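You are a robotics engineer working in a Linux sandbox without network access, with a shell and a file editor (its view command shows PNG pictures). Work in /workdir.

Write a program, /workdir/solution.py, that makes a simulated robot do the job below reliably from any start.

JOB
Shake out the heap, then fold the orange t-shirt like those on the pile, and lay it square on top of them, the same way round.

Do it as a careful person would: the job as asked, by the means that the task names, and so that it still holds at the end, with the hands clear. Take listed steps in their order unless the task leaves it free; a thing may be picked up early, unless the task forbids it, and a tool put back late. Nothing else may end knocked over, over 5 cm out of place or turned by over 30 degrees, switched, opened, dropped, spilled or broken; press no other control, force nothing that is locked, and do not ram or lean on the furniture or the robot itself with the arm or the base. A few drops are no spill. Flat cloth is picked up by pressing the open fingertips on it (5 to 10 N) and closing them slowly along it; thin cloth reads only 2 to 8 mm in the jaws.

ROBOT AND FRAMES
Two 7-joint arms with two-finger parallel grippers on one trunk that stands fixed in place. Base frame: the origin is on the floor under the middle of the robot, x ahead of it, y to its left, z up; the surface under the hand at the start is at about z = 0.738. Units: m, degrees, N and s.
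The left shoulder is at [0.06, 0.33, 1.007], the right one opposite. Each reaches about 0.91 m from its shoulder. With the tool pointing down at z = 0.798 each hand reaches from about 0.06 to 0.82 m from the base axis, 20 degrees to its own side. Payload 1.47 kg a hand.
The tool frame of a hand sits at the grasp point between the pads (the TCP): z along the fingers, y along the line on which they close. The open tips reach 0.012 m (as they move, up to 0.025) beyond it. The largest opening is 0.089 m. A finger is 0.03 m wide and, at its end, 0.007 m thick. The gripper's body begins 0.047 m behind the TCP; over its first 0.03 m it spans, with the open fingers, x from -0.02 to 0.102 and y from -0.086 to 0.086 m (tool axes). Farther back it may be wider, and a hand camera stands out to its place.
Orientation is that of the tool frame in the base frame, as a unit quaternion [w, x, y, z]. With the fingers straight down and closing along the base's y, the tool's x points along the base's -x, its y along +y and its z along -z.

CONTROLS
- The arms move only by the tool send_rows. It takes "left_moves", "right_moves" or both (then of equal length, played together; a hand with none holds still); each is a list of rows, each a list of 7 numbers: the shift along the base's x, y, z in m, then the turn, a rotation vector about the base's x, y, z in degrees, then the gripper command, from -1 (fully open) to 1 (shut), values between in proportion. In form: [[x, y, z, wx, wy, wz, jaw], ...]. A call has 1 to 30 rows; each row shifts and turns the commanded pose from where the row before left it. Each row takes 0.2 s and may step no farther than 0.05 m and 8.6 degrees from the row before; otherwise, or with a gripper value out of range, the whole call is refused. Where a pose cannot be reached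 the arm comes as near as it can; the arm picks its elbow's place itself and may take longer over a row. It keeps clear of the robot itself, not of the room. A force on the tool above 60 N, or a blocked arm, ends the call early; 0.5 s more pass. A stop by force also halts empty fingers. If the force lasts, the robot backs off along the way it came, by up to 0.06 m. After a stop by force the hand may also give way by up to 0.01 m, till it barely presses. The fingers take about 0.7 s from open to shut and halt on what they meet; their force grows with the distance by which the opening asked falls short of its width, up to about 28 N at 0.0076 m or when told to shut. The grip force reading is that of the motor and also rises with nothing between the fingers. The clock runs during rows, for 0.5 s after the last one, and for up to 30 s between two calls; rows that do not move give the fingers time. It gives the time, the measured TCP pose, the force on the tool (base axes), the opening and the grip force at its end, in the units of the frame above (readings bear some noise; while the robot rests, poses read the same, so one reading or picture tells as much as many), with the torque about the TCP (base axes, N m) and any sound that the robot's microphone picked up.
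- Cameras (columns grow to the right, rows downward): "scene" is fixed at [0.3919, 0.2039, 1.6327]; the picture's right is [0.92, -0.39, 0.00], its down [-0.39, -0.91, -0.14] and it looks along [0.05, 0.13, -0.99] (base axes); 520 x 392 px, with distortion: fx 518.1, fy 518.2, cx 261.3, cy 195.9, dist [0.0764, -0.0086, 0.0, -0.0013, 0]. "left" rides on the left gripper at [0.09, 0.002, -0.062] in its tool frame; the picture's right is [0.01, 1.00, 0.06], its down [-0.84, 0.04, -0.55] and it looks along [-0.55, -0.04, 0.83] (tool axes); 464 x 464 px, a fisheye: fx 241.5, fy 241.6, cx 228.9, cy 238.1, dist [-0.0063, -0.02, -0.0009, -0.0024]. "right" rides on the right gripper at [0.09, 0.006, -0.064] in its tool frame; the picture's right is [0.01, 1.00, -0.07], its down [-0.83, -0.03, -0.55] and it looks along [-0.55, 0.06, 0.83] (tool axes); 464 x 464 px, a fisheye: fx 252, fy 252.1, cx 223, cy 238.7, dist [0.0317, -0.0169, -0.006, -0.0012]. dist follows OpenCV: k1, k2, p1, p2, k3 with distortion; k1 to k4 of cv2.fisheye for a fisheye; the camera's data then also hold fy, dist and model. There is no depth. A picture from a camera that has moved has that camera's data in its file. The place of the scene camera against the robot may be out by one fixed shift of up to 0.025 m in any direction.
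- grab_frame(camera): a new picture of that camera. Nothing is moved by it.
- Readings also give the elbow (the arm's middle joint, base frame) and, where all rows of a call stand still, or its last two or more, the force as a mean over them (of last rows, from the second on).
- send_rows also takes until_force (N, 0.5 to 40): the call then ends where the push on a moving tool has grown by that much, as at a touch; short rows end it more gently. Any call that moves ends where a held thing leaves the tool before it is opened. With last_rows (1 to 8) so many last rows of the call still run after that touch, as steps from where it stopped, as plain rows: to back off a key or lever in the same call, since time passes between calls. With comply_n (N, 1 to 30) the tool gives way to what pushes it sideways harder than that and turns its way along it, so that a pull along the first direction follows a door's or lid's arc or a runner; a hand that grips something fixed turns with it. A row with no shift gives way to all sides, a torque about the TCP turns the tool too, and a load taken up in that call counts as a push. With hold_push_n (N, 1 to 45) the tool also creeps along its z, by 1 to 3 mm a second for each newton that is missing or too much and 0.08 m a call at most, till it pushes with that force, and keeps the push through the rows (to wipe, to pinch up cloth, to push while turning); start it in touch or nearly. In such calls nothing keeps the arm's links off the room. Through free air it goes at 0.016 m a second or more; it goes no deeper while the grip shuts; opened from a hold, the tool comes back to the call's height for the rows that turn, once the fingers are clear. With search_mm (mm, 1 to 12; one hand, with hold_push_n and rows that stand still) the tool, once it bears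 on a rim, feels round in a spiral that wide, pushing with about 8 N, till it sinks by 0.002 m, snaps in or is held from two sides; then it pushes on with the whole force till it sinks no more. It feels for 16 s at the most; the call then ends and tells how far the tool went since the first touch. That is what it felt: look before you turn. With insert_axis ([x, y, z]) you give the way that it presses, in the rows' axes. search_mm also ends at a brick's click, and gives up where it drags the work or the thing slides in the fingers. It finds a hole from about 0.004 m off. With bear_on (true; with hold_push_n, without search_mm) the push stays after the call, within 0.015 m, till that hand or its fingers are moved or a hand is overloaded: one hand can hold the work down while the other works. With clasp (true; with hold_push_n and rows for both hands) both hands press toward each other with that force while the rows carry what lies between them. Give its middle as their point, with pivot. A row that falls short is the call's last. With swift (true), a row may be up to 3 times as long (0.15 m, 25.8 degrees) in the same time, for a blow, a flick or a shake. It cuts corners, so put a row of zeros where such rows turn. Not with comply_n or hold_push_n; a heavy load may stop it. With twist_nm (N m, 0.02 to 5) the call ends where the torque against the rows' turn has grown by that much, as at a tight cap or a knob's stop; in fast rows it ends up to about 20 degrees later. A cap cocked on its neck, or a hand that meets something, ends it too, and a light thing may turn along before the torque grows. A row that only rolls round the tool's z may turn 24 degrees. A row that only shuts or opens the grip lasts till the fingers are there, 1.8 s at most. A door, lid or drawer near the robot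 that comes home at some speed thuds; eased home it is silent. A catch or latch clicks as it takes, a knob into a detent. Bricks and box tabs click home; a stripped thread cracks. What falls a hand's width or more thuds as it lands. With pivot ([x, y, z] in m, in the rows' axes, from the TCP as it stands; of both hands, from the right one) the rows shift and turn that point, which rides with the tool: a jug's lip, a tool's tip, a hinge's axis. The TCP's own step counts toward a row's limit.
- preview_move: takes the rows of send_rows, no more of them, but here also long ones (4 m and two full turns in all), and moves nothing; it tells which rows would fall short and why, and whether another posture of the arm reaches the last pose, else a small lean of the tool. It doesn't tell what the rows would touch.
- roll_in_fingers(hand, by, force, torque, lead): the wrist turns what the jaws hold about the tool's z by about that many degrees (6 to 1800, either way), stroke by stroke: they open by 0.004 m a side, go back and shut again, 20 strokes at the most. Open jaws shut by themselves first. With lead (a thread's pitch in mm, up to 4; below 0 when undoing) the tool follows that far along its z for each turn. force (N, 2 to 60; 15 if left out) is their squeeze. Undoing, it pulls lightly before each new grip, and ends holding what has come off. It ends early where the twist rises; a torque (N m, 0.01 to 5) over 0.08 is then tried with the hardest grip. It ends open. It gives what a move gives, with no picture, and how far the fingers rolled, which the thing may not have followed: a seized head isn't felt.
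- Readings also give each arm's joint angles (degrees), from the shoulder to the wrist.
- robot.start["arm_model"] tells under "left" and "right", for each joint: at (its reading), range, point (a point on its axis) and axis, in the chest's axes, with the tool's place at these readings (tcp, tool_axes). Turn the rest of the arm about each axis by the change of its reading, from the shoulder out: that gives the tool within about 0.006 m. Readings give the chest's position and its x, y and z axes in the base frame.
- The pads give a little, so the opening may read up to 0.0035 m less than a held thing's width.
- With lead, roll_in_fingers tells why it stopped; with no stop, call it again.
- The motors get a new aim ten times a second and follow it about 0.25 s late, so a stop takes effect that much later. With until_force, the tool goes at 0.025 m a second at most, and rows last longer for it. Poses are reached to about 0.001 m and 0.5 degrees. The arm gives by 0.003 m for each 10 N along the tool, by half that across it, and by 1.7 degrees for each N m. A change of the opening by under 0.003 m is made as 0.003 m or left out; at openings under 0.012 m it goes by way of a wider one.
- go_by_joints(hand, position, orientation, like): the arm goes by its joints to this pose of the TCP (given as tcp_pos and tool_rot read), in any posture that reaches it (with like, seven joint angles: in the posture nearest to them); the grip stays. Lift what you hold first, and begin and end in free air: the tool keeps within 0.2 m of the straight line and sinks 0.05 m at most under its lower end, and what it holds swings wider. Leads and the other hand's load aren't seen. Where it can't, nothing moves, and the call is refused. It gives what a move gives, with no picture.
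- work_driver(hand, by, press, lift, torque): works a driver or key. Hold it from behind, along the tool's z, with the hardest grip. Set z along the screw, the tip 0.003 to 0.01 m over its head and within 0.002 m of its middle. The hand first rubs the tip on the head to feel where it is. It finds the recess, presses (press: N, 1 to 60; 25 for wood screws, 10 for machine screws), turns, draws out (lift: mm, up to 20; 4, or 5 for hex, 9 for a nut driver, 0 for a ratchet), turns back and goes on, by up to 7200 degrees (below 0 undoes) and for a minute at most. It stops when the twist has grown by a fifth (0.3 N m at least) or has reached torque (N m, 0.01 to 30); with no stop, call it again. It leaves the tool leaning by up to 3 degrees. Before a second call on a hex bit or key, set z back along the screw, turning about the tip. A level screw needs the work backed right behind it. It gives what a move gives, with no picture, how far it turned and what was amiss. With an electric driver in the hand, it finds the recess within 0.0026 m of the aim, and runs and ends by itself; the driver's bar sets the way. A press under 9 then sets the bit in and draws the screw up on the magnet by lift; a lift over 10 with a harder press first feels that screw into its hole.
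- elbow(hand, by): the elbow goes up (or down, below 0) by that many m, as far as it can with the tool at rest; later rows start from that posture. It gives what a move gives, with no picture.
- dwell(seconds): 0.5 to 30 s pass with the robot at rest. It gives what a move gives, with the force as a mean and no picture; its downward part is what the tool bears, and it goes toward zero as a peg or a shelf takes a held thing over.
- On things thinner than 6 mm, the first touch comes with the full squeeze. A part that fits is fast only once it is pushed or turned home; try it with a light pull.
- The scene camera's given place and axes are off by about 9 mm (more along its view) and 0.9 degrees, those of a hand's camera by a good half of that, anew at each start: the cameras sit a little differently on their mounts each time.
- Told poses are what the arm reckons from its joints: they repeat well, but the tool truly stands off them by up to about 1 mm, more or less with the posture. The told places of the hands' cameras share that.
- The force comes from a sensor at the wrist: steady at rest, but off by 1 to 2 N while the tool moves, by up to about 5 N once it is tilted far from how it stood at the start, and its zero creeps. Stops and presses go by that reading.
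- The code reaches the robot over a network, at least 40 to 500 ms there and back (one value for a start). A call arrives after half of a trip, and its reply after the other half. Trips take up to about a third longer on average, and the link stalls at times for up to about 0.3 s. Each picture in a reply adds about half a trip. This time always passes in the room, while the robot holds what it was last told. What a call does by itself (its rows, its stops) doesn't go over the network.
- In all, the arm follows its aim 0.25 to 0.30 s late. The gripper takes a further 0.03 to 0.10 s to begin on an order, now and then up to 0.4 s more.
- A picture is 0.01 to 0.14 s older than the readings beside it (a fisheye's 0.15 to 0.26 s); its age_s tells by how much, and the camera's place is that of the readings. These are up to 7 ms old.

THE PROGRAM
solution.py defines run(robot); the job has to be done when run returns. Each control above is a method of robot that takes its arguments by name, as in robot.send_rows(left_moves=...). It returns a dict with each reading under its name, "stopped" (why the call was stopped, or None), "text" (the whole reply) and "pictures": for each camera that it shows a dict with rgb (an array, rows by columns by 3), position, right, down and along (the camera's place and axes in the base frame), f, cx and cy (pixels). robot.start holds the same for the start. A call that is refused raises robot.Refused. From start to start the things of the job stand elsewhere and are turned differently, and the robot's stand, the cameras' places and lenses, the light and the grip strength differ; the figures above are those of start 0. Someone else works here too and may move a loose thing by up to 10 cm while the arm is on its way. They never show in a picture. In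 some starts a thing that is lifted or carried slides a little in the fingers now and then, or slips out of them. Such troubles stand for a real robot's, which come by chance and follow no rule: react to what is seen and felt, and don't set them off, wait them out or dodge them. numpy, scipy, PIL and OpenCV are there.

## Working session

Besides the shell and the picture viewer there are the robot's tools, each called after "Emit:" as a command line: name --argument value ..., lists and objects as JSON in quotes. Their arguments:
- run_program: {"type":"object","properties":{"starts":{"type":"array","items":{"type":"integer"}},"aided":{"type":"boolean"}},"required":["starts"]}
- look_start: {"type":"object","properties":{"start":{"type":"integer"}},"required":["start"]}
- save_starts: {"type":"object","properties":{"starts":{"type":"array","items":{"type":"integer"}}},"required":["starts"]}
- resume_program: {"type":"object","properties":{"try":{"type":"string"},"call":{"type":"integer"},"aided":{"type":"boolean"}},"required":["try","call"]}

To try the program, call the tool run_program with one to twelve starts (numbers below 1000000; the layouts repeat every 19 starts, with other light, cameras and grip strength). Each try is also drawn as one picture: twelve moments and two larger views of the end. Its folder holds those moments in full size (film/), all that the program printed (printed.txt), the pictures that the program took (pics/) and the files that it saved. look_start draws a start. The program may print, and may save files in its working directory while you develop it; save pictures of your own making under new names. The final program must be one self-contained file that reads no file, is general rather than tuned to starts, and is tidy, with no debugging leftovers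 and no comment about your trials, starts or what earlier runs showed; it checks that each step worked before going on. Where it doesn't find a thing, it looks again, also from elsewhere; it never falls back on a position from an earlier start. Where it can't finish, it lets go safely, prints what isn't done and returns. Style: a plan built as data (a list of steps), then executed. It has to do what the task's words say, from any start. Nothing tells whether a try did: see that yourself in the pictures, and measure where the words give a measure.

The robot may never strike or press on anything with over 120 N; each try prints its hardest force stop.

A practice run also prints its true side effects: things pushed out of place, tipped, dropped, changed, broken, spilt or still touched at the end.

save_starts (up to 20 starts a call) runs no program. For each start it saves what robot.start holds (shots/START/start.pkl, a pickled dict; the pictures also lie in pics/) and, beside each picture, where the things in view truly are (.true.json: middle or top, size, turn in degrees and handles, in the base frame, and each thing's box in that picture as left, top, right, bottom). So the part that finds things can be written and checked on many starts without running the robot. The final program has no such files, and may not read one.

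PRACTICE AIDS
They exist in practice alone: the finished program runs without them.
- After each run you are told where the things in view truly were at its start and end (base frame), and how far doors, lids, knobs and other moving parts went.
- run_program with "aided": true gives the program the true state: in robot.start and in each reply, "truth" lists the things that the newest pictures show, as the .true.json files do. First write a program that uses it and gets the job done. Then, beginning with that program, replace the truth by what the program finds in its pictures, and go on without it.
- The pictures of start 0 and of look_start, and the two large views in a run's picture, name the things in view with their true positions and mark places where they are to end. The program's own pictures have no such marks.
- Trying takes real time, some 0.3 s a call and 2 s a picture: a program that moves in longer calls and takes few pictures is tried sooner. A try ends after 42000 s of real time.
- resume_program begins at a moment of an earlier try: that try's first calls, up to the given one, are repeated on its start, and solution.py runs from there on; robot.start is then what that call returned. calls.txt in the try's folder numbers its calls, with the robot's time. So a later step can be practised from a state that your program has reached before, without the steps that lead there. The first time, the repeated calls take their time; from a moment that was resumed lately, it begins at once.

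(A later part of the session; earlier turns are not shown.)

```bash
cd /workdir && sed -n 1,330p dev/parts/d_job.py
```

```text
# ---------------------------------------------------------------- handling the cloth

RIGHT_REACH = 0.825                     # on the table, with the fingers leaning
HANG = 0.53                             # the shirt's length when it hangs by a corner
SEAM = np.array([0.14, -0.062])         # where a shoulder is held
ARMHOLE, CUFF, SLEEVE_TIP = np.array([(0.145, -0.1), (0.215, -0.135), (0.24, -0.09)])
LENGTHWISE = toward(80)                 # the way that the shirt is drawn out on the table
CREASE = 0.086                          # from the shirt's middle to where a side is folded in
V = dict(inward=0, late=0)  #DEV
# What two hands lay down, from the right hand: its outline, their span, their last lean, and a place the right one needs next.
DOUBLED = dict(shape=np.array([(0.02, -0.03), (-0.54, -0.03), (-0.45, 0.31), (-0.07, 0.31)]),
               span=0.52, slack=0.94, lean=dict(left=(0, 0), right=(-10, 0)), next=(-0.07, 0.12))
SPREAD = dict(shape=SEAM * [-1, 1] - np.vstack([(0, 0.02), CUT]),
              span=2 * SEAM[0], slack=0.975, lean=dict(left=(0, 25), right=(-10, 15)), next=(0.06 - SEAM[0], 0))


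class Grip:
    """How a hand pinches cloth at a place: across a tip of it, or against its edge with the inner finger at rest."""

    def __init__(self, hand, place, z, inward, across=False, bite=0.04, facing=None, least_lean=0):
        outward = azimuth(hand, place)
        facing = outward if facing is None else facing
        wanted = facing + wrap(inward + (0 if across else 90) - facing, 180)
        leans = np.arange(least_lean, 46.0)
        for freedom, most in ((150, 15), (45, 30), (20, 40), (0, 45)):
            self.yaw = outward + np.clip(wrap(wanted - outward), *((0, min(freedom, 60)) if least_lean else (-freedom, freedom)))
            reached = wrist_distance(hand, at(place, z + TIP), leans[:, None] * toward(self.yaw)) < EASY_REACH + 0.004
            lean = leans[np.argmax(reached)] if reached.any() else 45
            if lean <= max(most, least_lean):
                break
        self.tilt, self.bite, self.inward = lean * toward(self.yaw), bite, inward
        closing = toward(self.yaw + 90)
        self.place = np.asarray(place, float) - (0.01 * toward(inward) if across else 0)
        self.start = place - (0 if across else bite / 2 * (closing @ toward(inward)) * closing)


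def in_right_reach(point):
    return norm(point - SHOULDER["right"][:2]) < RIGHT_REACH


def sleeve_rim(points):
    """Of the shirt's points, the one nearest to where its right sleeve should end, and how far it falls short."""
    rim = nearest(points, SLEEVE_TIP)
    return rim, norm(rim - SLEEVE_TIP)


class Job(Bench):
    """The steps of the job."""

    def __init__(self, robot):
        super().__init__(robot)
        self.shirt, self.puzzles, self.brought_over = None, 0, False

    def over(self, point, height):
        """The TCP's place with the fingertips that high over a place on the table."""
        return at(point, self.table + TIP + height)

    def pinch(self, grips, thickness=0.004, depth=-0.008):
        """Press the open fingertips on the cloth, which lies between two heights over the table, and draw them together."""
        arms = self.arms
        for hand, grip in grips.items():
            arms.go({hand: [way(self.over(grip.start, thickness + 0.13), yaw=grip.yaw, tilt=grip.tilt, gap=grip.bite)]}, swift=True)
        arms.go({hand: [way(self.over(grip.start, thickness + 0.008))] for hand, grip in grips.items()})
        for hand in grips:
            arms.go({hand: [way(by=(0, 0, depth - thickness - 0.008), rows=4)]}, until_force=5)
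        arms.go({hand: [way()] + [way(by=at(grip.place - grip.start, 0) / 5, gap=grip.bite * left / 5) for left in (4, 3, 2, 1, 0)]
                 for hand, grip in grips.items()}, hold_push_n=6)
        if any(arms.reading[hand + "_finger_force"] < 15 for hand in grips):
            arms.go({hand: [way()] for hand in grips})
        if not all(map(self.holds, grips)):
            raise Trouble("the fingers closed on nothing")

    def let_go(self):
        """Lay down whatever the hands still hold, open them and raise them."""
        if any(self.holds(hand) and self.arms.place(hand)[2] > self.table + 0.15 for hand in HANDS):
            spots = self.berth(DOUBLED).on_table([(-0.36, 0.08), (-0.08, 0.08)])
            ways = {hand: [way(by=(0, 0, 0.12)), way(self.over(spot + (0.05, 0), 0.42), yaw=azimuth(hand, spot), tilt=(0, 0)),
                           way(self.over(spot, 0.05))] for hand, spot in zip(HANDS, spots)}
            if not self.holds("right"):
                ways["right"][1:] = PARK["right"], way()
            elif self.holds("left"):
                ways["right"] = [way(by=(0, 0, 0.12), gap=0.05), PARK["right"], way()]
            self.arms.go(ways)
        self.arms.go({hand: [way(by=(0, 0, 0.005), gap=0.05, rows=2), way(by=(0, 0, 0.1))] for hand in HANDS})
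        self.park()

    def holds(self, hand):
        return self.arms.gap[hand] == 0 and self.arms.width(hand) > 0.0006

    def berth(self, layout):
        """Where the right hand ends, and which way the cloth trails, for it to lie on the table and off the pile."""
        off_pile, edge = distance_field(self.pile.zone(0)), resampled(layout["shape"], 0.02)

        def cost(frame):
            points = frame.on_table(edge)
            grip, hem = norm(frame.on_table([layout["next"], (0, 0.3)]) - SHOULDER["right"][:2])
            faults = [0.015 - sample(self.room, points).min(), 0.03 - sample(off_pile, points).min(), grip + 0.02 - RIGHT_REACH]
            return np.maximum(faults, 0).sum() + 0.1 * max(hem - 0.8, 0) + 1e-4 * abs(frame.ahead) - 0.01 * frame.origin[1]

        return min((Frame((x, y), ahead) for x in np.arange(0.31, 0.42, 0.01) for y in np.arange(0.24, 0.46, 0.01)
                    for ahead in (-15, -10, -5, 0, 5)), key=cost)

    def carry(self, ways, **options):
        stopped = self.arms.go(ways, **options)
        if any(self.arms.gap[hand] == 0 and not self.holds(hand) for hand in ways):
            raise Trouble("the cloth slipped from the fingers")
        if stopped and "until_force" not in options:
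            raise Trouble("an arm was stopped on its way")

    def draw_out(self, place, inward, to_left=False, **heights):
        """Lift the shirt by a tip, shake it, and lay it out lengthwise with one end in the right hand's reach."""
        grip = Grip("left", place, self.table, inward, across=True)
        near = self.berth(DOUBLED).on_table((-0.05, 0.05 if to_left else 0.1))
        start, end = near + np.outer((-0.03, 0.49) if to_left else (0.57, 0), LENGTHWISE)
        self.pinch({"left": grip}, **heights)
        top = self.over(start, HANG)
        shake = [way(top - (0, 0, 0.09)), way(top + (0, 0, 0.02))] * 2
        self.carry({"left": [way(by=(0, 0, 0.28)), way(top, yaw=wrap(grip.yaw + 60 - inward) + 20, tilt=(0, 0)), *shake, way(rows=2),
                             way(self.over(end + 0.1 * (start - end), 0.05), rows=9), way(self.over(end, 0.02), rows=2),
                             way(gap=0.05), way(by=(0, 0, 0.12))]}, swift=True)
        self.park()

    def shake_open(self, grips, layout):
        """Lift the shirt with both hands, draw it taut, shake it, and trail it flat onto the table."""
        arms, berth, hang = self.arms, self.berth(layout), layout["shape"][:, 1].max()
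        between = grips["left"].place - grips["right"].place
        turn, span = wrap(berth.ahead + 90 - heading(between)), min(norm(between), layout["span"]) - 0.01
        travel = np.arange(0.2, hang + 0.08, 0.005)
        far = travel[norm(berth.on_table(np.c_[0 * travel, travel]) - SHOULDER["right"][:2]) < 0.86].max(initial=0.2)
        note('berth', berth.origin, berth.ahead, 'far', far, 'span', span, 'turn', turn)  #DEV

        def both(stations):
            """Ways through stations: (how far ahead, how high, how far the lay-down's lean has come)."""
            return {hand: [way(self.over(berth.on_table((-span * (hand == "left"), ahead)), height), yaw=grip.yaw + turn,
                               tilt=turned(grip.tilt, turn) + share * turned(layout["lean"][hand], berth.ahead - 90)
                               + (layout is SPREAD and hand == "left" and ahead > 0.11) * V["inward"] * toward(berth.ahead - 90)  #DEV
                               ) for ahead, height, share in stations] for hand, grip in grips.items()}

        self.pinch(grips)
        self.carry({hand: [way(by=(0, 0, 0.25))] + ways for hand, ways in both([(0.1, hang + 0.04, 0)] * 2).items()}, swift=True)
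        apart = at(toward(berth.ahead + 90), 0) * (1.18 * layout["span"] - span) / 2
        self.carry({"left": [way(by=apart, rows=10)], "right": [way(by=-apart, rows=10)]}, until_force=3.5)
        span = layout["slack"] * norm(arms.place("left") - arms.place("right"))
        note('span', span)  #DEV
        arms.go(both([(0.1, hang + up, 0) for up in (0.13, 0.03, 0.13, 0.04, 0.03)]), swift=True)
        if layout is DOUBLED:
            release = [way(by=(0, 0, 0.005), gap=0.05, rows=2), way(by=(0, 0, 0.09))]
        else:
            release = self.slide_off(berth.ahead + 180)
        trail = both([(far, hang + 0.03, 0), (far - 0.02, hang - 0.02, 0), (0.04, 0.045, 1 - V["late"]), (0, 0.018, 1)])
        self.carry({hand: ways + release for hand, ways in trail.items()})
        self.park()

    def two_grips(self, right, left, **how):
        """Grips of both hands at (place, inward) each, or None if the arms cannot take them together."""
        line, left_arm = heading(left[0] - right[0]), Frame(SHOULDER["left"][:2], azimuth("left", left[0]))
        lean = np.clip(300 * (0.21 - left_arm.own(right[0])[0]), 0, 32)
        grips = {"left": Grip("left", left[0], self.table, left[1], facing=line, **how),
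                 "right": Grip("right", right[0], self.table, right[1], facing=azimuth("right", right[0]) + lean, least_lean=lean, **how)}
        wrist = right[0] - WRIST_BACK * finger_axis(grips["right"].tilt)[:2]
        apart = norm(left[0] - right[0]) > 0.18 and left_arm.ahead > 12 and left_arm.own(wrist)[0] > 0.16
        note('two_grips', left_arm.own(right[0])[0], left_arm.own(wrist)[0], in_right_reach(right[0]), line)  #DEV
        return grips if apart and in_right_reach(right[0]) and 25 < line < 160 else None

    def free_edge(self, mask):
        """The part of the cloth's edge that lies on the table and clear of the pile."""
        edge = outline(mask)
        edge = edge[(sample(self.room, edge) > 0.005) & (sample(distance_field(self.pile.zone(0)), edge) > 0.025)]
        if not len(edge):
            raise Trouble("no edge of the shirt lies free")
        return edge

    def known_move(self, lie, mask, done, inset):
        """What brings a recognised lie nearer to flat on its front, where one certain sleeve points to the right."""
        edge, side = self.free_edge(mask), lie.face
        hem = np.abs(lie.beyond(np.array([(0.15, -0.4), (-0.15, -0.4)])))
        creased = 1 if hem[0] > hem[1] else -1
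        if hem.min() < 0.1 and lie.offset < 0.09 and in_right_reach(lie.on_table(CUFF * [creased, 1])):
            side = creased      # doubled along a diagonal, it may hide its print
        seams, repeats = SEAM * [(side, 1), (-side, 1)], 3 if area(mask) > 0.93 * CUT_AREA else 1
        if lie.beyond(seams).max() < -0.03 and done[-repeats:] != ["shoulders"] * repeats:
            grips = self.two_grips(*[(seam, lie.frame().ahead + 180) for seam in lie.on_table(seams)])
            if grips:
                return "shoulders", self.shake_open, (grips, SPREAD)
        ends = lie.on_table(np.array([(0.255, -0.102), (-0.17, -0.42), (0.21, -0.075)]) * [side, 1])
        cuff, corner, upper_arm = (corner_grip(mask, nearest(edge, end), inset) for end in ends)
        if norm(nearest(edge, ends[1]) - ends[1]) > 0.06 or lie.beyond(np.array([-0.15 * side, -0.4])) > 0.1:
            return "to right", self.draw_out, upper_arm
        grips = self.two_grips(cuff, corner, across=True)
        if grips and done[-2:] != ["corners"] * 2:
            return "corners", self.shake_open, (grips, DOUBLED)
        return "to left", self.draw_out, (*corner, True)

    def blind_move(self, mask, done, inset):
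        """What opens a lie that is not recognised: the end that hangs lowest is always a corner."""
        edge = self.free_edge(mask)
        if not done or done[-1] == "lost":
            return "to right", self.draw_out, corner_grip(mask, farthest(edge, middle(mask)), inset)
        if done[-1] not in ("to left", "to right"):
            free = tips(edge, middle(mask) - (0.1, 0))
            choice = (0, 0, 1, 0, 2)[self.puzzles % 5] % len(free)
            self.puzzles += 1
            tip = corner_grip(mask, free[np.argsort(-free[:, 0])][choice], inset)
            return ("to right", self.draw_out, tip) if choice else ("to left", self.draw_out, (*tip, True))
        right = edge[np.argmin(edge @ LENGTHWISE)]
        left = farthest(edge, right)
        right = farthest(edge, left)
        note('length', norm(left - right))  #DEV
        grips = self.two_grips(corner_grip(mask, right, inset), corner_grip(mask, left, inset), across=True)
        if grips and norm(left - right) > 0.45:
            return "corners", self.shake_open, (grips, DOUBLED)
        tip = right if done[-1] == "to left" else left
        if done[-3:] == ["to right"] * 3 and len(done) % 2:
            tip = edge[np.argmax(np.abs((edge - middle(mask)) @ turned(left - right, 90)))]
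        return "to right", self.draw_out, corner_grip(mask, tip, inset)

    def lies_flat(self, lie, mask):
        """Whether the shirt lies flat on its front with both sleeves out, the collar toward the robot and in reach."""
        if not lie or lie.face > 0 or lie.error > 0.008 or area(mask) < 0.945 * CUT_AREA:
            return False
        self.shirt = lie.frame()
        sleeves_out = all(sleeve_rim(self.shirt.own(GRID[mask]) * [side, 1])[1] < 0.044 for side in (1, -1))
        return sleeves_out and abs(wrap(self.shirt.ahead - 175)) < 25 and in_right_reach(self.shirt.on_table((-0.05, -0.04)))

    def spread(self):
        """Shake the shirt out until it lies flat on its front with the collar toward the robot."""
        done = []
        for _ in range(20):
            view, mask = self.look()
            self.robot.show('look')  #DEV
            lie, inset = Lie.seen(view, mask), 0.018 + 0.01 * (done.count("lost") % 3)
            note('STATE area', area(mask) / CUT_AREA, 'fit', lie and (lie.error, lie.values, lie.face), bool(lie))  #DEV
            if self.lies_flat(lie, mask):
                return
            name, move, details = self.known_move(lie, mask, done, inset) if lie else self.blind_move(mask, done, inset)
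            note('ACT', dict(shoulders='C', corners='B').get(name, name[3].upper()) + 'k' * bool(lie))  #DEV
            try:
                move(*details)
                done.append(name)
            except Trouble:
                note('TROUBLE', sys.exc_info()[1])  #DEV
                self.let_go()
                done.append("lost")
        raise Trouble("the shirt would not lie flat")

    def stroke(self, start, end, z):
        """Press the fingertips lightly on the cloth and draw it along."""
        grip = Grip("left", start, z, heading(end - start))
        self.arms.go({"left": [way(at(start, z + 0.15), yaw=grip.yaw, tilt=grip.tilt, gap=0.014)]}, swift=True)
        self.arms.go({"left": [way(at(start, z + TIP + 0.014))]})
        self.arms.go({"left": [way(by=(0, 0, -0.035), rows=7)]}, until_force=2)
        self.arms.go({"left": [way(by=at(end - start, 0), rows=4)]}, hold_push_n=2)
        self.arms.go({"left": [way(by=(0, 0, 0.09))]})

    def side_of_shirt(self, side):
        """Look at the shirt: its points, with the given side counted to the right."""
        return self.shirt.own(GRID[self.look()[1]]) * [side, 1]

    def smooth_sleeve(self, side):
        """Stroke a sleeve outward if it lies drooping."""
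        rim, short = sleeve_rim(self.side_of_shirt(side))
        note('smooth_sleeve', side, rim)  #DEV
        if short < 0.028:
            return
        start = rim + 0.016 * unit(rim - SLEEVE_TIP) - (0, 0.008)
        self.stroke(*self.shirt.on_table(np.array([start, SLEEVE_TIP - (0.008, 0.004)]) * [side, 1]), self.table)
        view, mask = self.look()
        lie = Lie.seen(view, mask)
        if not lie or area(mask) < 0.93 * CUT_AREA:
            raise Trouble("the shirt does not lie flat")
        self.shirt = lie.frame()

    def slide_off(self, onward):
        """Open the fingers and stroke the edge that they held flat."""
        step = at(toward(onward), 0)
        return [way(by=0.006 * step, gap=0.028, rows=2), way(by=0.035 * step + (0, 0, 0.004), rows=2), way(by=(0, 0, 0.09))]

    def turn_over(self, place, inward, target, onward, rest, bite=0.035, thickness=0.004, lean=0, arch=0.35):
        """Pinch an edge and carry it over in an arch, to end that high above the table and point onward."""
        turn = wrap(onward - inward)
        grip = Grip("left", place, self.table, inward, bite=bite, facing=azimuth("left", place) - turn / 2)
        self.pinch({"left": grip}, thickness)
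        ways = []
        for share, height in ((0.15, 0.5), (0.42, 1), (0.7, 0.75), (1, 0)):
            tilt = share * lean * toward(onward + 180)
            point = at(place + share * (target - place), self.table + rest + height * arch * norm(target - place))
            ways.append(way(point - TIP * finger_axis(tilt), yaw=grip.yaw + (0.3 + 0.7 * share) * turn, tilt=tilt, rows=2))
        self.carry({"left": ways})
        self.carry({"left": self.slide_off(onward)})

    def fold_corner(self, side):
        """Carry a corner of the hem to just beyond the middle."""
        points = self.side_of_shirt(side)
        corner = points[(points[:, 0] > 0.11) & (points[:, 1] < -0.3)]
        if corner[:, 0].max(initial=0) < 0.135:
            raise Trouble("the hem's corner does not lie open")
        along = corner[:, 1].min() + 0.05
        place = np.array([points[np.abs(points[:, 1] - along) < 0.006, 0].max() - 0.025, along])
        target = np.array([0.008, along + 0.004])
        note('fold_corner', side, place, target)  #DEV
        self.turn_over(self.shirt.on_table(place * [side, 1]), self.shirt.ahead + 90 * side,
                       self.shirt.on_table(target * [side, 1]), self.shirt.ahead + 80 * side, 0.024, lean=30)
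        points = self.side_of_shirt(side)
        note('CHECK corner', points[points[:, 1] < along, 0].max(initial=0))  #DEV
        if points[points[:, 1] < along, 0].max(initial=0) > 0.11:
            raise Trouble("the hem's corner did not stay folded in")

    def fold_sleeve(self, side):
        """Carry a sleeve across the back."""
        points, mirror = self.side_of_shirt(side), np.array([side, 1])
        sleeve = points[(points[:, 0] > 0.165) & (points[:, 1] > -0.28)]
        if len(sleeve) * CELL ** 2 < 0.001:
            raise Trouble("the sleeve does not lie open")
        end = sleeve[norm(sleeve) > np.percentile(norm(sleeve), 99) - 0.03].mean(0)
        axis, proper = unit(end - ARMHOLE), unit(CUFF - ARMHOLE)
        reach = ((sleeve - end) @ axis)[np.abs((sleeve - end) @ turned(axis, 90)) < 0.008].max(initial=0)
        place, via = end + (reach - 0.025) * axis, CUFF - 0.025 * proper
        target = np.array([2 * CREASE - via[0], via[1]])
        note('fold_sleeve', side, place, heading(axis), target)  #DEV
        inward, onward = heading(np.array([-axis, proper * [-1, 1]]) * mirror) + self.shirt.ahead - 90
        self.turn_over(self.shirt.on_table(place * mirror), inward, self.shirt.on_table(target * mirror),
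                       onward, 0.022 - 0.004 * side, bite=0.04)
        note('CHECK sleeve', self.side_of_shirt(side)[:, 0].max())  #DEV
        if self.side_of_shirt(side)[:, 0].max() > 0.125:
            raise Trouble("the side did not stay folded in")

    def fold_hem(self):
        """Carry the hem, with both its corners, over onto the shoulders."""
        points = self.side_of_shirt(1)
        self.robot.show('strip')  #DEV
```

```bash
cd /workdir && sed -n 331,800p dev/parts/d_job.py
```

```text
        spine = points[np.abs(points[:, 0]) < 0.02, 1]
        if np.ptp(np.r_[spine, -0.2]) < 0.37:
            raise Trouble("the shirt does not lie at its full length")
        place = points[points[:, 1] < spine.min() + 0.05, 0].mean(), spine.min() + 0.05
        target = points[points[:, 1] > spine.max() - 0.12, 0].mean(), spine.max() - 0.064
        note('fold_hem', place, target)  #DEV
        self.turn_over(self.shirt.on_table(place), self.shirt.ahead, self.shirt.on_table(target), self.shirt.ahead, 0.035,
                       bite=0.062, thickness=0.012, lean=30, arch=0.35)
        self.park()
        self.folded_packet()

    def folded_packet(self):
        """The folded shirt on the table, if it has about the pile's size."""
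        mask = self.look()[1]
        packet = Box(mask, self.shirt.ahead, 3)
        note('CHECK packet', packet.origin, packet.ahead, packet.size, area(mask) / packet.size.prod())  #DEV
        if np.abs(packet.size - self.pile.size).max() > 0.023 or area(mask) < 0.92 * packet.size.prod():
            raise Trouble("the folded shirt is not of the pile's size and shape")
        return packet

    def both_grips(self, frame, along, inward, half_span, bite):
        """Grips of both hands side by side at one end of the folded shirt, and their offsets across it."""
        away = wrap(frame.ahead - 180)
        sides = {"left": half_span, "right": -half_span}
        grips = {hand: Grip(hand, frame.on_table((side, along)), self.table, inward, bite=bite, facing=away + 90,
                            least_lean=32 * (hand == "right")) for hand, side in sides.items()}
        grips["left"].tilt = 12 * toward(away - 90)
        for grip in grips.values():
            grip.tilt = grip.tilt + 5 * toward(inward)
        return grips, sides

    def lay_on_pile(self):
        """Take the folded shirt by its collar end with both hands and turn it over onto the pile."""
        packet = self.folded_packet()
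        self.robot.show('packet')  #DEV
        length, inset = packet.size[1], 0.053
        held, hang = length / 2 - inset, length - inset
        grips, sides = self.both_grips(packet, held, packet.ahead + 180, 0.05, inset + 0.018)
        if not in_right_reach(grips["right"].place):
            raise Trouble("the folded shirt lies out of reach")
        self.pinch(grips, 0.02)
        self.robot.grab_frame(camera="left")  #DEV
        self.check_layers(0.0034)
        turn = wrap(self.pile.ahead - packet.ahead - 180)
        lift = [(packet, held - back * hang, self.table + up * hang, 0) for back, up in ((0.15, 0.5), (0.55, 0.95), (0.9, 1.4))]
        lay = [(self.pile, held - back * hang, self.pile_top + up * hang, turn)
               for back, up in ((1.05, 1.2), (1.05, 1.2), (1.0, 1.0), (0.6, 0.8), (0.2, 0.35), (-0.03, 0.11))]
        sides = {hand: side * 1.08 for hand, side in sides.items()}
        self.take_along(grips, sides, lift)
        self.check_layers(0.003)
        self.brought_over = True
        self.take_along(grips, sides, lay[:2])
        self.robot.grab_frame(camera="right"); self.robot.show('carried')  #DEV
        self.take_along(grips, sides, lay[2:])
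        self.robot.grab_frame(camera="right"); self.robot.show('laid')  #DEV
        self.carry({hand: self.slide_off(self.pile.ahead) for hand in grips})
        self.park()

    def check_layers(self, least):
        if min(map(self.arms.width, HANDS)) < least:
            raise Trouble("a hand does not hold all the layers")

    def take_along(self, grips, sides, stations):
        """Lead the fingertips through stations: (frame, place along it, height, turn since the pinch)."""
        ways = {hand: [] for hand in grips}
        for frame, along, z, turn in stations:
            for hand, grip in grips.items():
                tips, tilt = at(frame.on_table((-sides[hand] if frame is self.pile else sides[hand], along)), z), turned(grip.tilt, turn)
                tilt = tilt * (0.5 if frame is self.pile and hand == "right" else 1)
                axis = tool_pose(hand, np.r_[tips + (0, 0, TIP), grip.yaw + turn, tilt])[1].apply([0, 0, 1])
                ways[hand].append(way(tips - TIP * axis, yaw=grip.yaw + turn, tilt=tilt, rows=2))
        self.carry(ways)

    def view_stack(self):
        """The pile with the shirt on it, from above: the points of its edge and of the print on top, in the pile's frame."""
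        shot = self.shoot_pile(0, 0, -0.09, 0.34)
        stack = max(patches(Map(shot, self.pile_top + 0.018).cloth, 0.01), key=lambda patch: area(patch & self.pile.zone(0)), default=None)
        if stack is None:
            raise Trouble("the pile does not show")
        mark = Map(shot, self.pile_top + 0.035).white & self.pile.zone(0.02)
        own = self.pile.own(outline(stack)); self.robot.show('final')  #DEV
        note('CHECK final', own.max(0) - self.pile.size / 2, -own.min(0) - self.pile.size / 2, area(mark) * 1e4, mark.any() and self.pile.own(middle(mark)))  #DEV
        return self.pile.own(outline(stack)), self.pile.own(GRID[mark])

    def square_up(self):
        """Push back whatever stands out over the pile's sides or its folded end."""
        for _ in range(3):
            edge = self.view_stack()[0]
            sides = np.array([(1, 0), (-1, 0), (0, -1)])
            beyond = edge @ sides.T - np.abs(sides) @ self.pile.size / 2
            worst = np.argmax(beyond.max(0))
            if not 0.008 < beyond.max() < 0.035:
                return
            outward, bulge = sides[worst], edge[beyond[:, worst] > beyond.max() - 0.004].mean(0)
            end = np.where(outward, outward * (self.pile.size / 2 + 0.009), np.clip(bulge, -0.06, 0.06))
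            start, end = self.pile.on_table([end + (beyond.max() + 0.018) * outward, end])
            grip, z = Grip("left", start, self.pile_top, heading(end - start), across=True), self.pile_top + 0.008
            back = TIP * finger_axis(grip.tilt)
            self.arms.go({"left": [way(at(start, z + 0.13), yaw=grip.yaw, tilt=grip.tilt, gap=0.035)]}, swift=True)
            self.arms.go({"left": [way(at(start, z) - back), way(), way(at(end, z) - back, rows=4), way(),
                                   way(at(start, z + 0.01) - back), way(by=(0, 0, 0.1))]})

    def check_stack(self):
        edge, mark = self.view_stack()
        self.shoot(at(self.pile.origin - 0.28 * toward(-100), self.pile_top + 0.06), -100, 60 * toward(-100))  #DEV
        self.park()
        if (np.abs(edge) - self.pile.size / 2).max() > 0.016:
            raise Trouble("the shirt stands out over the pile")
        if len(mark) * CELL ** 2 < 0.005 or (np.abs(mark.mean(0) - (0, -0.035)) > (0.018, 0.025)).any():
            raise Trouble("the shirt's front does not lie in the middle on top")

    def clear_pile(self):
        """Take the shirt off the pile again, if it was brought there and no part of it lies free on the table."""
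        if self.brought_over and not self.find_shirt():
            self.draw_out(self.pile.origin, 80, thickness=self.pile_top - self.table + 0.06, depth=self.pile_top - self.table)
        self.brought_over = False
```

```bash
cd /workdir && cat dev/t_berth.py dev/ed.py dev/wrap.py dev/acts.sh; cp -r dev/parts dev/bak012; python dev/t_berth.py
```

```text
import sys,glob,pickle,numpy as np
sys.path.insert(0,'/workdir/dev')
from show import *
np.set_printoptions(precision=3,suppress=True,linewidth=220)
seen={}
for d in sorted(glob.glob('runs/01[012]_start*')): seen[int(d.split('start')[1])%19]=d
for k,d in sorted(seen.items()):
    st=pickle.load(open(sorted(glob.glob(d+'/p*_spread_l.pkl'))[0],'rb'))['state']
    p,v=load(sorted(glob.glob(d+'/p*_find_table_l.pkl'))[0],0); j=L.Job.__new__(L.Job)
    j.room=-L.distance_field(L.filled(cv2.convexHull(L.outline(L.patches(v.bare,0)[0]).astype(np.float32))[:,0]))
    j.pile=L.Box.__new__(L.Box); j.pile.origin,j.pile.ahead,j.pile.size=st['pile']; off=L.distance_field(j.pile.zone(0)); o=[]
    for lay in (L.DOUBLED,L.SPREAD):
        b=j.berth(lay); pts=b.on_table(L.resampled(lay['shape'],0.01)); tr=np.arange(0.2,0.5,0.005)
        far=tr[L.norm(b.on_table(np.c_[0*tr,tr])-L.SHOULDER['right'][:2])<0.86].max()
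        o+=['|',b.origin,int(b.ahead),'room %.3f pile %.3f next %.3f far %.2f'%(L.sample(j.room,pts).min(),L.sample(off,pts).min(),L.norm(b.on_table(lay['next'])-L.SHOULDER['right'][:2]),far)]
    print(k,j.pile.origin.round(2),'edge %.2f'%(0.35-L.sample(j.room,(0.35,0.45))[0]),*o)
def edit(f,pairs):
    p='/workdir/dev/parts/'+f; s=open(p).read()
    for a,b in pairs:
        if isinstance(a,tuple):
            assert s.count(a[0])==1,(f,a); i=s.index(a[0]); j=s.index(a[1],i) if a[1] else len(s); s=s[:i]+b+s[j:]
        else:
            assert s.count(a)==1,(f,a,s.count(a)); s=s.replace(a,b)
    open(p,'w').write(s)
"""practice only: logs every call and keeps the pictures"""
import os,time,pickle,traceback,numpy as np
np.set_printoptions(precision=4,suppress=True,linewidth=250,legacy='1.25')
def note(*a):
    with open('log.txt','a') as f: print(*[round(x,4) if isinstance(x,float) else x for x in a],file=f)
def number():
    try: return int(os.getcwd().split('start')[-1].split('_')[0])
    except Exception: return 0
class TimeUp(BaseException): pass
class Logged:
    def __init__(s,robot,limit=1e9):
        s.r=robot; s.start=robot.start; s.Refused=robot.Refused; s.n=0; s.last=robot.start; s.tag=''; s.t0=time.time(); s.limit=limit; s.truth=robot.start.get('truth'); s.job=None
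    def shirt(s):
        for t in s.truth or []:
            if t['name']=='orange t-shirt': return t
    def show(s,tag=''):
        t=s.shirt()
        if t: note('   TRUTH',tag,'open',t.get('lies_open'),'own',t.get('own_corners'),'neck',t.get('neck'),'top',t['top_z'],'size',t.get('size'))
    def __getattr__(s,name):
        def call(**kw):
            if time.time()-s.t0>s.limit: raise TimeUp()
            t=time.time(); s.n+=1
            who='/'.join(f.name for f in traceback.extract_stack()[:-1] if 'solution' in f.filename and f.name not in('go','run','carry_out','<module>'))
            try: r=getattr(s.r,name)(**kw)
            except s.Refused as e: note(s.n,name,who,'REFUSED',e); raise
            if r.get('truth'): s.truth=r['truth']
            msg=f"[{s.n}] {who} real {time.time()-t:.0f}"
            if 'left_tcp_pos' in r:
                s.last=r; msg+=f" t={r['time_s']} {(r['stopped'] or '')[:90]}"
                for h in('left','right'):
                    if h+'_moves' in kw or kw.get('hand')==h:
                        msg+=f" {h[0]}:{r[h+'_tcp_pos']} F{r[h+'_ft_force']} w{r[h+'_grip_width']} q{[round(a) for a in r[h+'_joint angles']]}"
                ex=[l for l in r['text'].split('\n') if l and not l.startswith(('left_','right_','time_s','chest','left joints','right joints','stopped in'))]
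                if ex: msg+=' EXTRA'+str(ex)
            else:
                cam=kw['camera']; j=s.job
                state=dict(mount=j.mount,table=j.table,pile=j.pile and (j.pile.origin,j.pile.ahead,j.pile.size),pile_top=j.pile_top) if j else {}
                pickle.dump(dict(r['pictures'][cam],truth=r.get('truth'),cam=cam,state=state,read={k:v for k,v in s.last.items() if k not in('pictures','text','truth')}),open(f"p{s.n:03d}_{who.split('/')[0]}_{cam[0]}.pkl",'wb'))
            note(msg)
            return r
        return call
for d in $(ls -d /workdir/runs/$1_start* | sort -V); do echo ${d##*start} $(grep -E '^(ACT|TROUBLE)' $d/log.txt | sed 's/ACT //; s/TROUBLE \(.*\) : \(.*\)/[\1: \2]/; s/TROUBLE the fingers closed on nothing/miss/; s/TROUBLE the cloth slipped from the fingers/slip/' | tr '\n' ' '); done
0 [0.48 0.07] edge 0.26 | [0.31 0.27] -5 room 0.020 pile 0.113 next 0.759 far 0.40 | [0.34 0.27] -10 room 0.025 pile 0.031 next 0.740 far 0.40
1 [0.44 0.14] edge 0.22 | [0.31 0.27] -5 room 0.061 pile 0.032 next 0.759 far 0.40 | [0.32 0.36] 0 room 0.017 pile 0.025 next 0.813 far 0.25
2 [0.44 0.08] edge 0.22 | [0.31 0.25] 0 room 0.027 pile 0.070 next 0.748 far 0.38 | [0.31 0.28] -5 room 0.024 pile 0.034 next 0.736 far 0.39
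3 [0.4  0.03] edge 0.19 | [0.31 0.25] 0 room 0.089 pile 0.111 next 0.748 far 0.38 | [0.31 0.25] 0 room 0.039 pile 0.025 next 0.706 far 0.38
4 [0.41 0.06] edge 0.18 | [0.31 0.25] 0 room 0.082 pile 0.099 next 0.748 far 0.38 | [0.31 0.28] -5 room 0.058 pile 0.031 next 0.736 far 0.39
5 [ 0.4 -0. ] edge 0.22 | [0.31 0.25] 0 room 0.035 pile 0.147 next 0.748 far 0.38 | [0.32 0.24] 0 room 0.021 pile 0.049 next 0.700 far 0.38
6 [0.58 0.03] edge 0.28 | [0.35 0.24] -5 room 0.017 pile 0.106 next 0.754 far 0.38 | [0.34 0.31] -15 room 0.011 pile 0.059 next 0.778 far 0.41
7 [ 0.47 -0.  ] edge 0.19 | [0.31 0.25] 0 room 0.081 pile 0.160 next 0.748 far 0.38 | [0.31 0.25] 0 room 0.035 pile 0.060 next 0.706 far 0.38
8 [0.49 0.04] edge 0.20 | [0.31 0.25] 0 room 0.069 pile 0.104 next 0.748 far 0.38 | [0.31 0.27] -5 room 0.034 pile 0.037 next 0.727 far 0.40
9 [0.44 0.03] edge 0.23 | [0.32 0.24] 0 room 0.022 pile 0.086 next 0.744 far 0.38 | [0.31 0.3 ] -10 room 0.019 pile 0.048 next 0.756 far 0.41
10 [0.39 0.07] edge 0.23 | [0.31 0.25] 0 room 0.022 pile 0.083 next 0.748 far 0.38 | [0.31 0.3 ] -10 room 0.019 pile 0.046 next 0.756 far 0.41
11 [0.5  0.15] edge 0.21 | [0.31 0.28] -5 room 0.067 pile 0.034 next 0.767 far 0.39 | [0.31 0.35] 0 room 0.019 pile 0.024 next 0.800 far 0.28
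12 [0.54 0.02] edge 0.26 | [0.33 0.26] -5 room 0.021 pile 0.169 next 0.760 far 0.39 | [0.35 0.24] -5 room 0.016 pile 0.064 next 0.714 far 0.38
13 [ 0.43 -0.01] edge 0.21 | [0.31 0.25] 0 room 0.054 pile 0.142 next 0.748 far 0.38 | [0.31 0.25] 0 room 0.019 pile 0.048 next 0.706 far 0.38
14 [0.42 0.07] edge 0.20 | [0.31 0.25] 0 room 0.073 pile 0.092 next 0.748 far 0.38 | [0.31 0.27] -5 room 0.041 pile 0.029 next 0.727 far 0.40
15 [0.41 0.17] edge 0.20 | [0.31 0.33] -15 room 0.073 pile 0.033 next 0.795 far 0.43 | [0.31 0.35] -15 room 0.062 pile -0.026 next 0.804 far 0.40
16 [0.52 0.04] edge 0.23 | [0.31 0.25] 0 room 0.029 pile 0.153 next 0.748 far 0.38 | [0.33 0.26] -5 room 0.024 pile 0.068 next 0.725 far 0.39
17 [0.5  0.13] edge 0.23 | [0.31 0.25] 0 room 0.039 pile 0.040 next 0.748 far 0.38 | [0.31 0.34] -15 room 0.033 pile 0.030 next 0.795 far 0.41
18 [ 0.47 -0.02] edge 0.24 | [0.31 0.25] 0 room 0.015 pile 0.160 next 0.748 far 0.38 | [0.33 0.26] -5 room 0.020 pile 0.065 next 0.725 far 0.39
```

```bash
cd /workdir && bash dev/acts.sh 012; cat dev/seq.py dev/ends.py dev/steps.py
```

```text
48 R B L B Ck Ck
49 R R B Lk B Bk L R B Ck Lk R B Ck Bk Bk Ck Bk Bk
50 R R R R B Ck Ck
51 R R B Lk B Ck [see that it lies neatly on the pile: the shirt stands out over the pile] R miss R miss R miss R miss [shake the shirt out flat: the shirt was not found] R miss [shake the shirt out flat: the shirt was not found]
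52 R B Bk Ck Bk Ck [see that it lies neatly on the pile: the shirt stands out over the pile] R R R B Ck Lk B
53 R B L R B L B Ck Lk R B Bk Lk R B Bk Lk R
54 R B Ck Bk Ck
55 R B L B Ck TROUBLE an arm was stopped on its way
56 R B Ck [see that it lies neatly on the pile: the shirt stands out over the pile] R B Bk L R B Bk Ck Lk B Ck
57 R R B L B Bk Ck Lk B Bk L B Rk B Ck
58 R B Bk Ck Bk Ck Bk Ck Bk Ck L R B Ck Bk Ck TROUBLE an arm was stopped on its way Bk
59 R R B Rk B Ck Bk Bk Lk B Bk L B Rk B Ck
"""seq.py RUN starts: the looks of the spreading, one row a start"""
import sys,glob,re,numpy as np,cv2
sys.path.insert(0,'/workdir/dev')
from show import *
rows=[]; k=float(sys.argv[2]); W=int(1900/(k*400))
for n in sys.argv[3:]:
    d=f'runs/{sys.argv[1]}_start{n}'; log=open(d+'/log.txt').read(); ims=[]
    parts=re.split(r'\[(\d+)\] spread/look/(?:find_shirt/)?shoot real \d+\n(?!\[\d+\] spread/look)',log)
    for c,txt in zip(parts[1::2],parts[2::2]):
        im=draw(f'{d}/p{int(c):03d}_spread_l.pkl','t',(0.8,0.17,0.96,0.16),k); im[:16]=0
        m=re.search(r'STATE area (\S+) fit (None|\((\S+),.*, (-?1)\)) (\w+)',txt); act=re.search(r'ACT (.*)',txt)
        act=act[1] if act else 'A' if 'draw_out' in txt else 'B' if 'length' in txt else 'C' if 'shake_open' in txt else 'F'
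        cv2.putText(im,f"{n}/{c} a{float(m[1]):.2f}"+(f" e{float(m[3])*1e3:.1f} {m[4]}" if m[3] else '')+(' K ' if m[5]=='True' else ' ')+act+('!' if 'TROUBLE' in txt else ''),(2,11),0,0.4,(0,255,255),1); ims.append(im)
    rows+=ims+[ims[0]*0]*(-len(ims)%W)
cv2.imwrite('/tmp/m.png',tile(rows,W))
"""ends.py RUN k starts: flat, strip, packet and the end, one row a start"""
import sys,glob,re,numpy as np,cv2
sys.path.insert(0,'/workdir/dev')
from show import *
k=float(sys.argv[2]); rows=[]; S=int(250*k)
for n in sys.argv[3:]:
    d=f'runs/{sys.argv[1]}_start{n}'; g=lambda pat: sorted(glob.glob(f'{d}/p*_{pat}.pkl')); ims=[]
    def top(f,r):
        c=np.array(shirt(pickle.load(open(f,'rb')))['centre']); return draw(f,'t',(c[0]+r,c[0]-r,c[1]+r,c[1]-r),S*0.001/r)
    def raw(f,c=(232,150),r=110): return pickle.load(open(f,'rb'))['rgb'][c[1]-r:c[1]+r,c[0]-r:c[0]+r,::-1]
    def pile(f):
        o=pickle.load(open(f,'rb'))['state']['pile'][0]; return draw(f,'tp',(o[0]+0.16,o[0]-0.16,o[1]+0.16,o[1]-0.16),S*0.001/0.16,0.056)
    for end in g('check_stack_l'):
      last=lambda pat:[f for f in g(pat) if f<end][-1]; nxt=lambda pat,i:[f for f in g(pat) if f>end][i]
      for fn in (lambda:top(last('smooth_sleeve_l'),0.27),lambda:top(last('fold_sleeve_l'),0.24),lambda:top(last('fold_hem_l'),0.16),lambda:pile(last('check_stack_l')),lambda:raw(end),lambda:pile(nxt('extras_l',0)),lambda:raw(nxt('extras_l',1)),lambda:pile(nxt('extras_l',2)),lambda:raw(nxt('extras_l',3))):
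        if g('check_stack_l').index(end)%2==0: continue
        try: ims.append(cv2.resize(fn(),(S,S),interpolation=cv2.INTER_CUBIC))
        except Exception as e: ims.append(np.zeros((S,S,3),np.uint8))
    rows+=ims
cv2.imwrite('/tmp/m.png',tile(rows,9))
"""steps.py k RUN_startN...: flat, after each fold"""
import sys,glob,re,numpy as np,cv2
sys.path.insert(0,'/workdir/dev')
from show import *
k=float(sys.argv[1]); rows=[]
for n in sys.argv[2:]:
    d='runs/'+n.replace('/','_start'); g=lambda pat: sorted(glob.glob(f'{d}/p*_{pat}_l.pkl')); end=g('fold_hem')[1]; b=lambda pat:[f for f in g(pat) if f<=end]
    fs=[b('fold_corner')[-4],b('fold_sleeve')[-6],b('fold_sleeve')[-4],b('fold_sleeve')[-3],b('fold_sleeve')[-1],end]
    p,v=load(fs[0]); t=shirt(p); neck=np.array(t['neck'][:2]); F=L.Frame(neck,L.heading(neck-np.array(t['own_corners'])[:2,:2].mean(0)))
    for i,f in enumerate(fs):
        p,v=load(f,0.01); t=shirt(p); x0,x1=[(0.27,-0.27),(0.26,-0.05),(0.13,-0.12),(0.13,-0.26),(0.125,-0.125),(0.125,-0.125)][i]
        X,Y=np.meshgrid(np.arange(x0,x1,-0.001/k),np.arange(-0.44,0.04,0.001/k)); P=F.on_table(np.dstack([X,Y]))
        px=v.shot.pixels(np.dstack([P,np.full(X.shape,v.z)]))[0]; im=cv2.remap(p['rgb'][...,::-1].copy(),px.astype(np.float32),None,cv2.INTER_CUBIC)
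        for j,c in enumerate(t['own_corners']+[t['neck']]):
            q=F.own(np.array(c[:2])); cv2.circle(im,(int((x0-q[0])*1000*k),int((q[1]+0.44)*1000*k)),2,[(0,255,255),(255,255,0)][j%2],-1)
        cv2.putText(im,(n if i==0 else '')+' %d'%(1000*(t['top_z']-p['state']['table'])),(2,11),0,0.4,(0,255,255),1); rows.append(im)
R=[np.hstack(rows[i:i+6]) for i in range(0,len(rows),6)]; R+=[R[0]*0]*(len(R)%2)
cv2.imwrite('/tmp/m.png',np.vstack([np.hstack(R[i:i+2]) for i in range(0,len(R),2)]))
```

```bash
cd /workdir && python dev/seq.py 012 0.47 49 53 58 && cp /tmp/m.png /tmp/m1.png && python dev/ends.py 012 0.8 48 55 57 59 52 54
```

```text
(no output)
```

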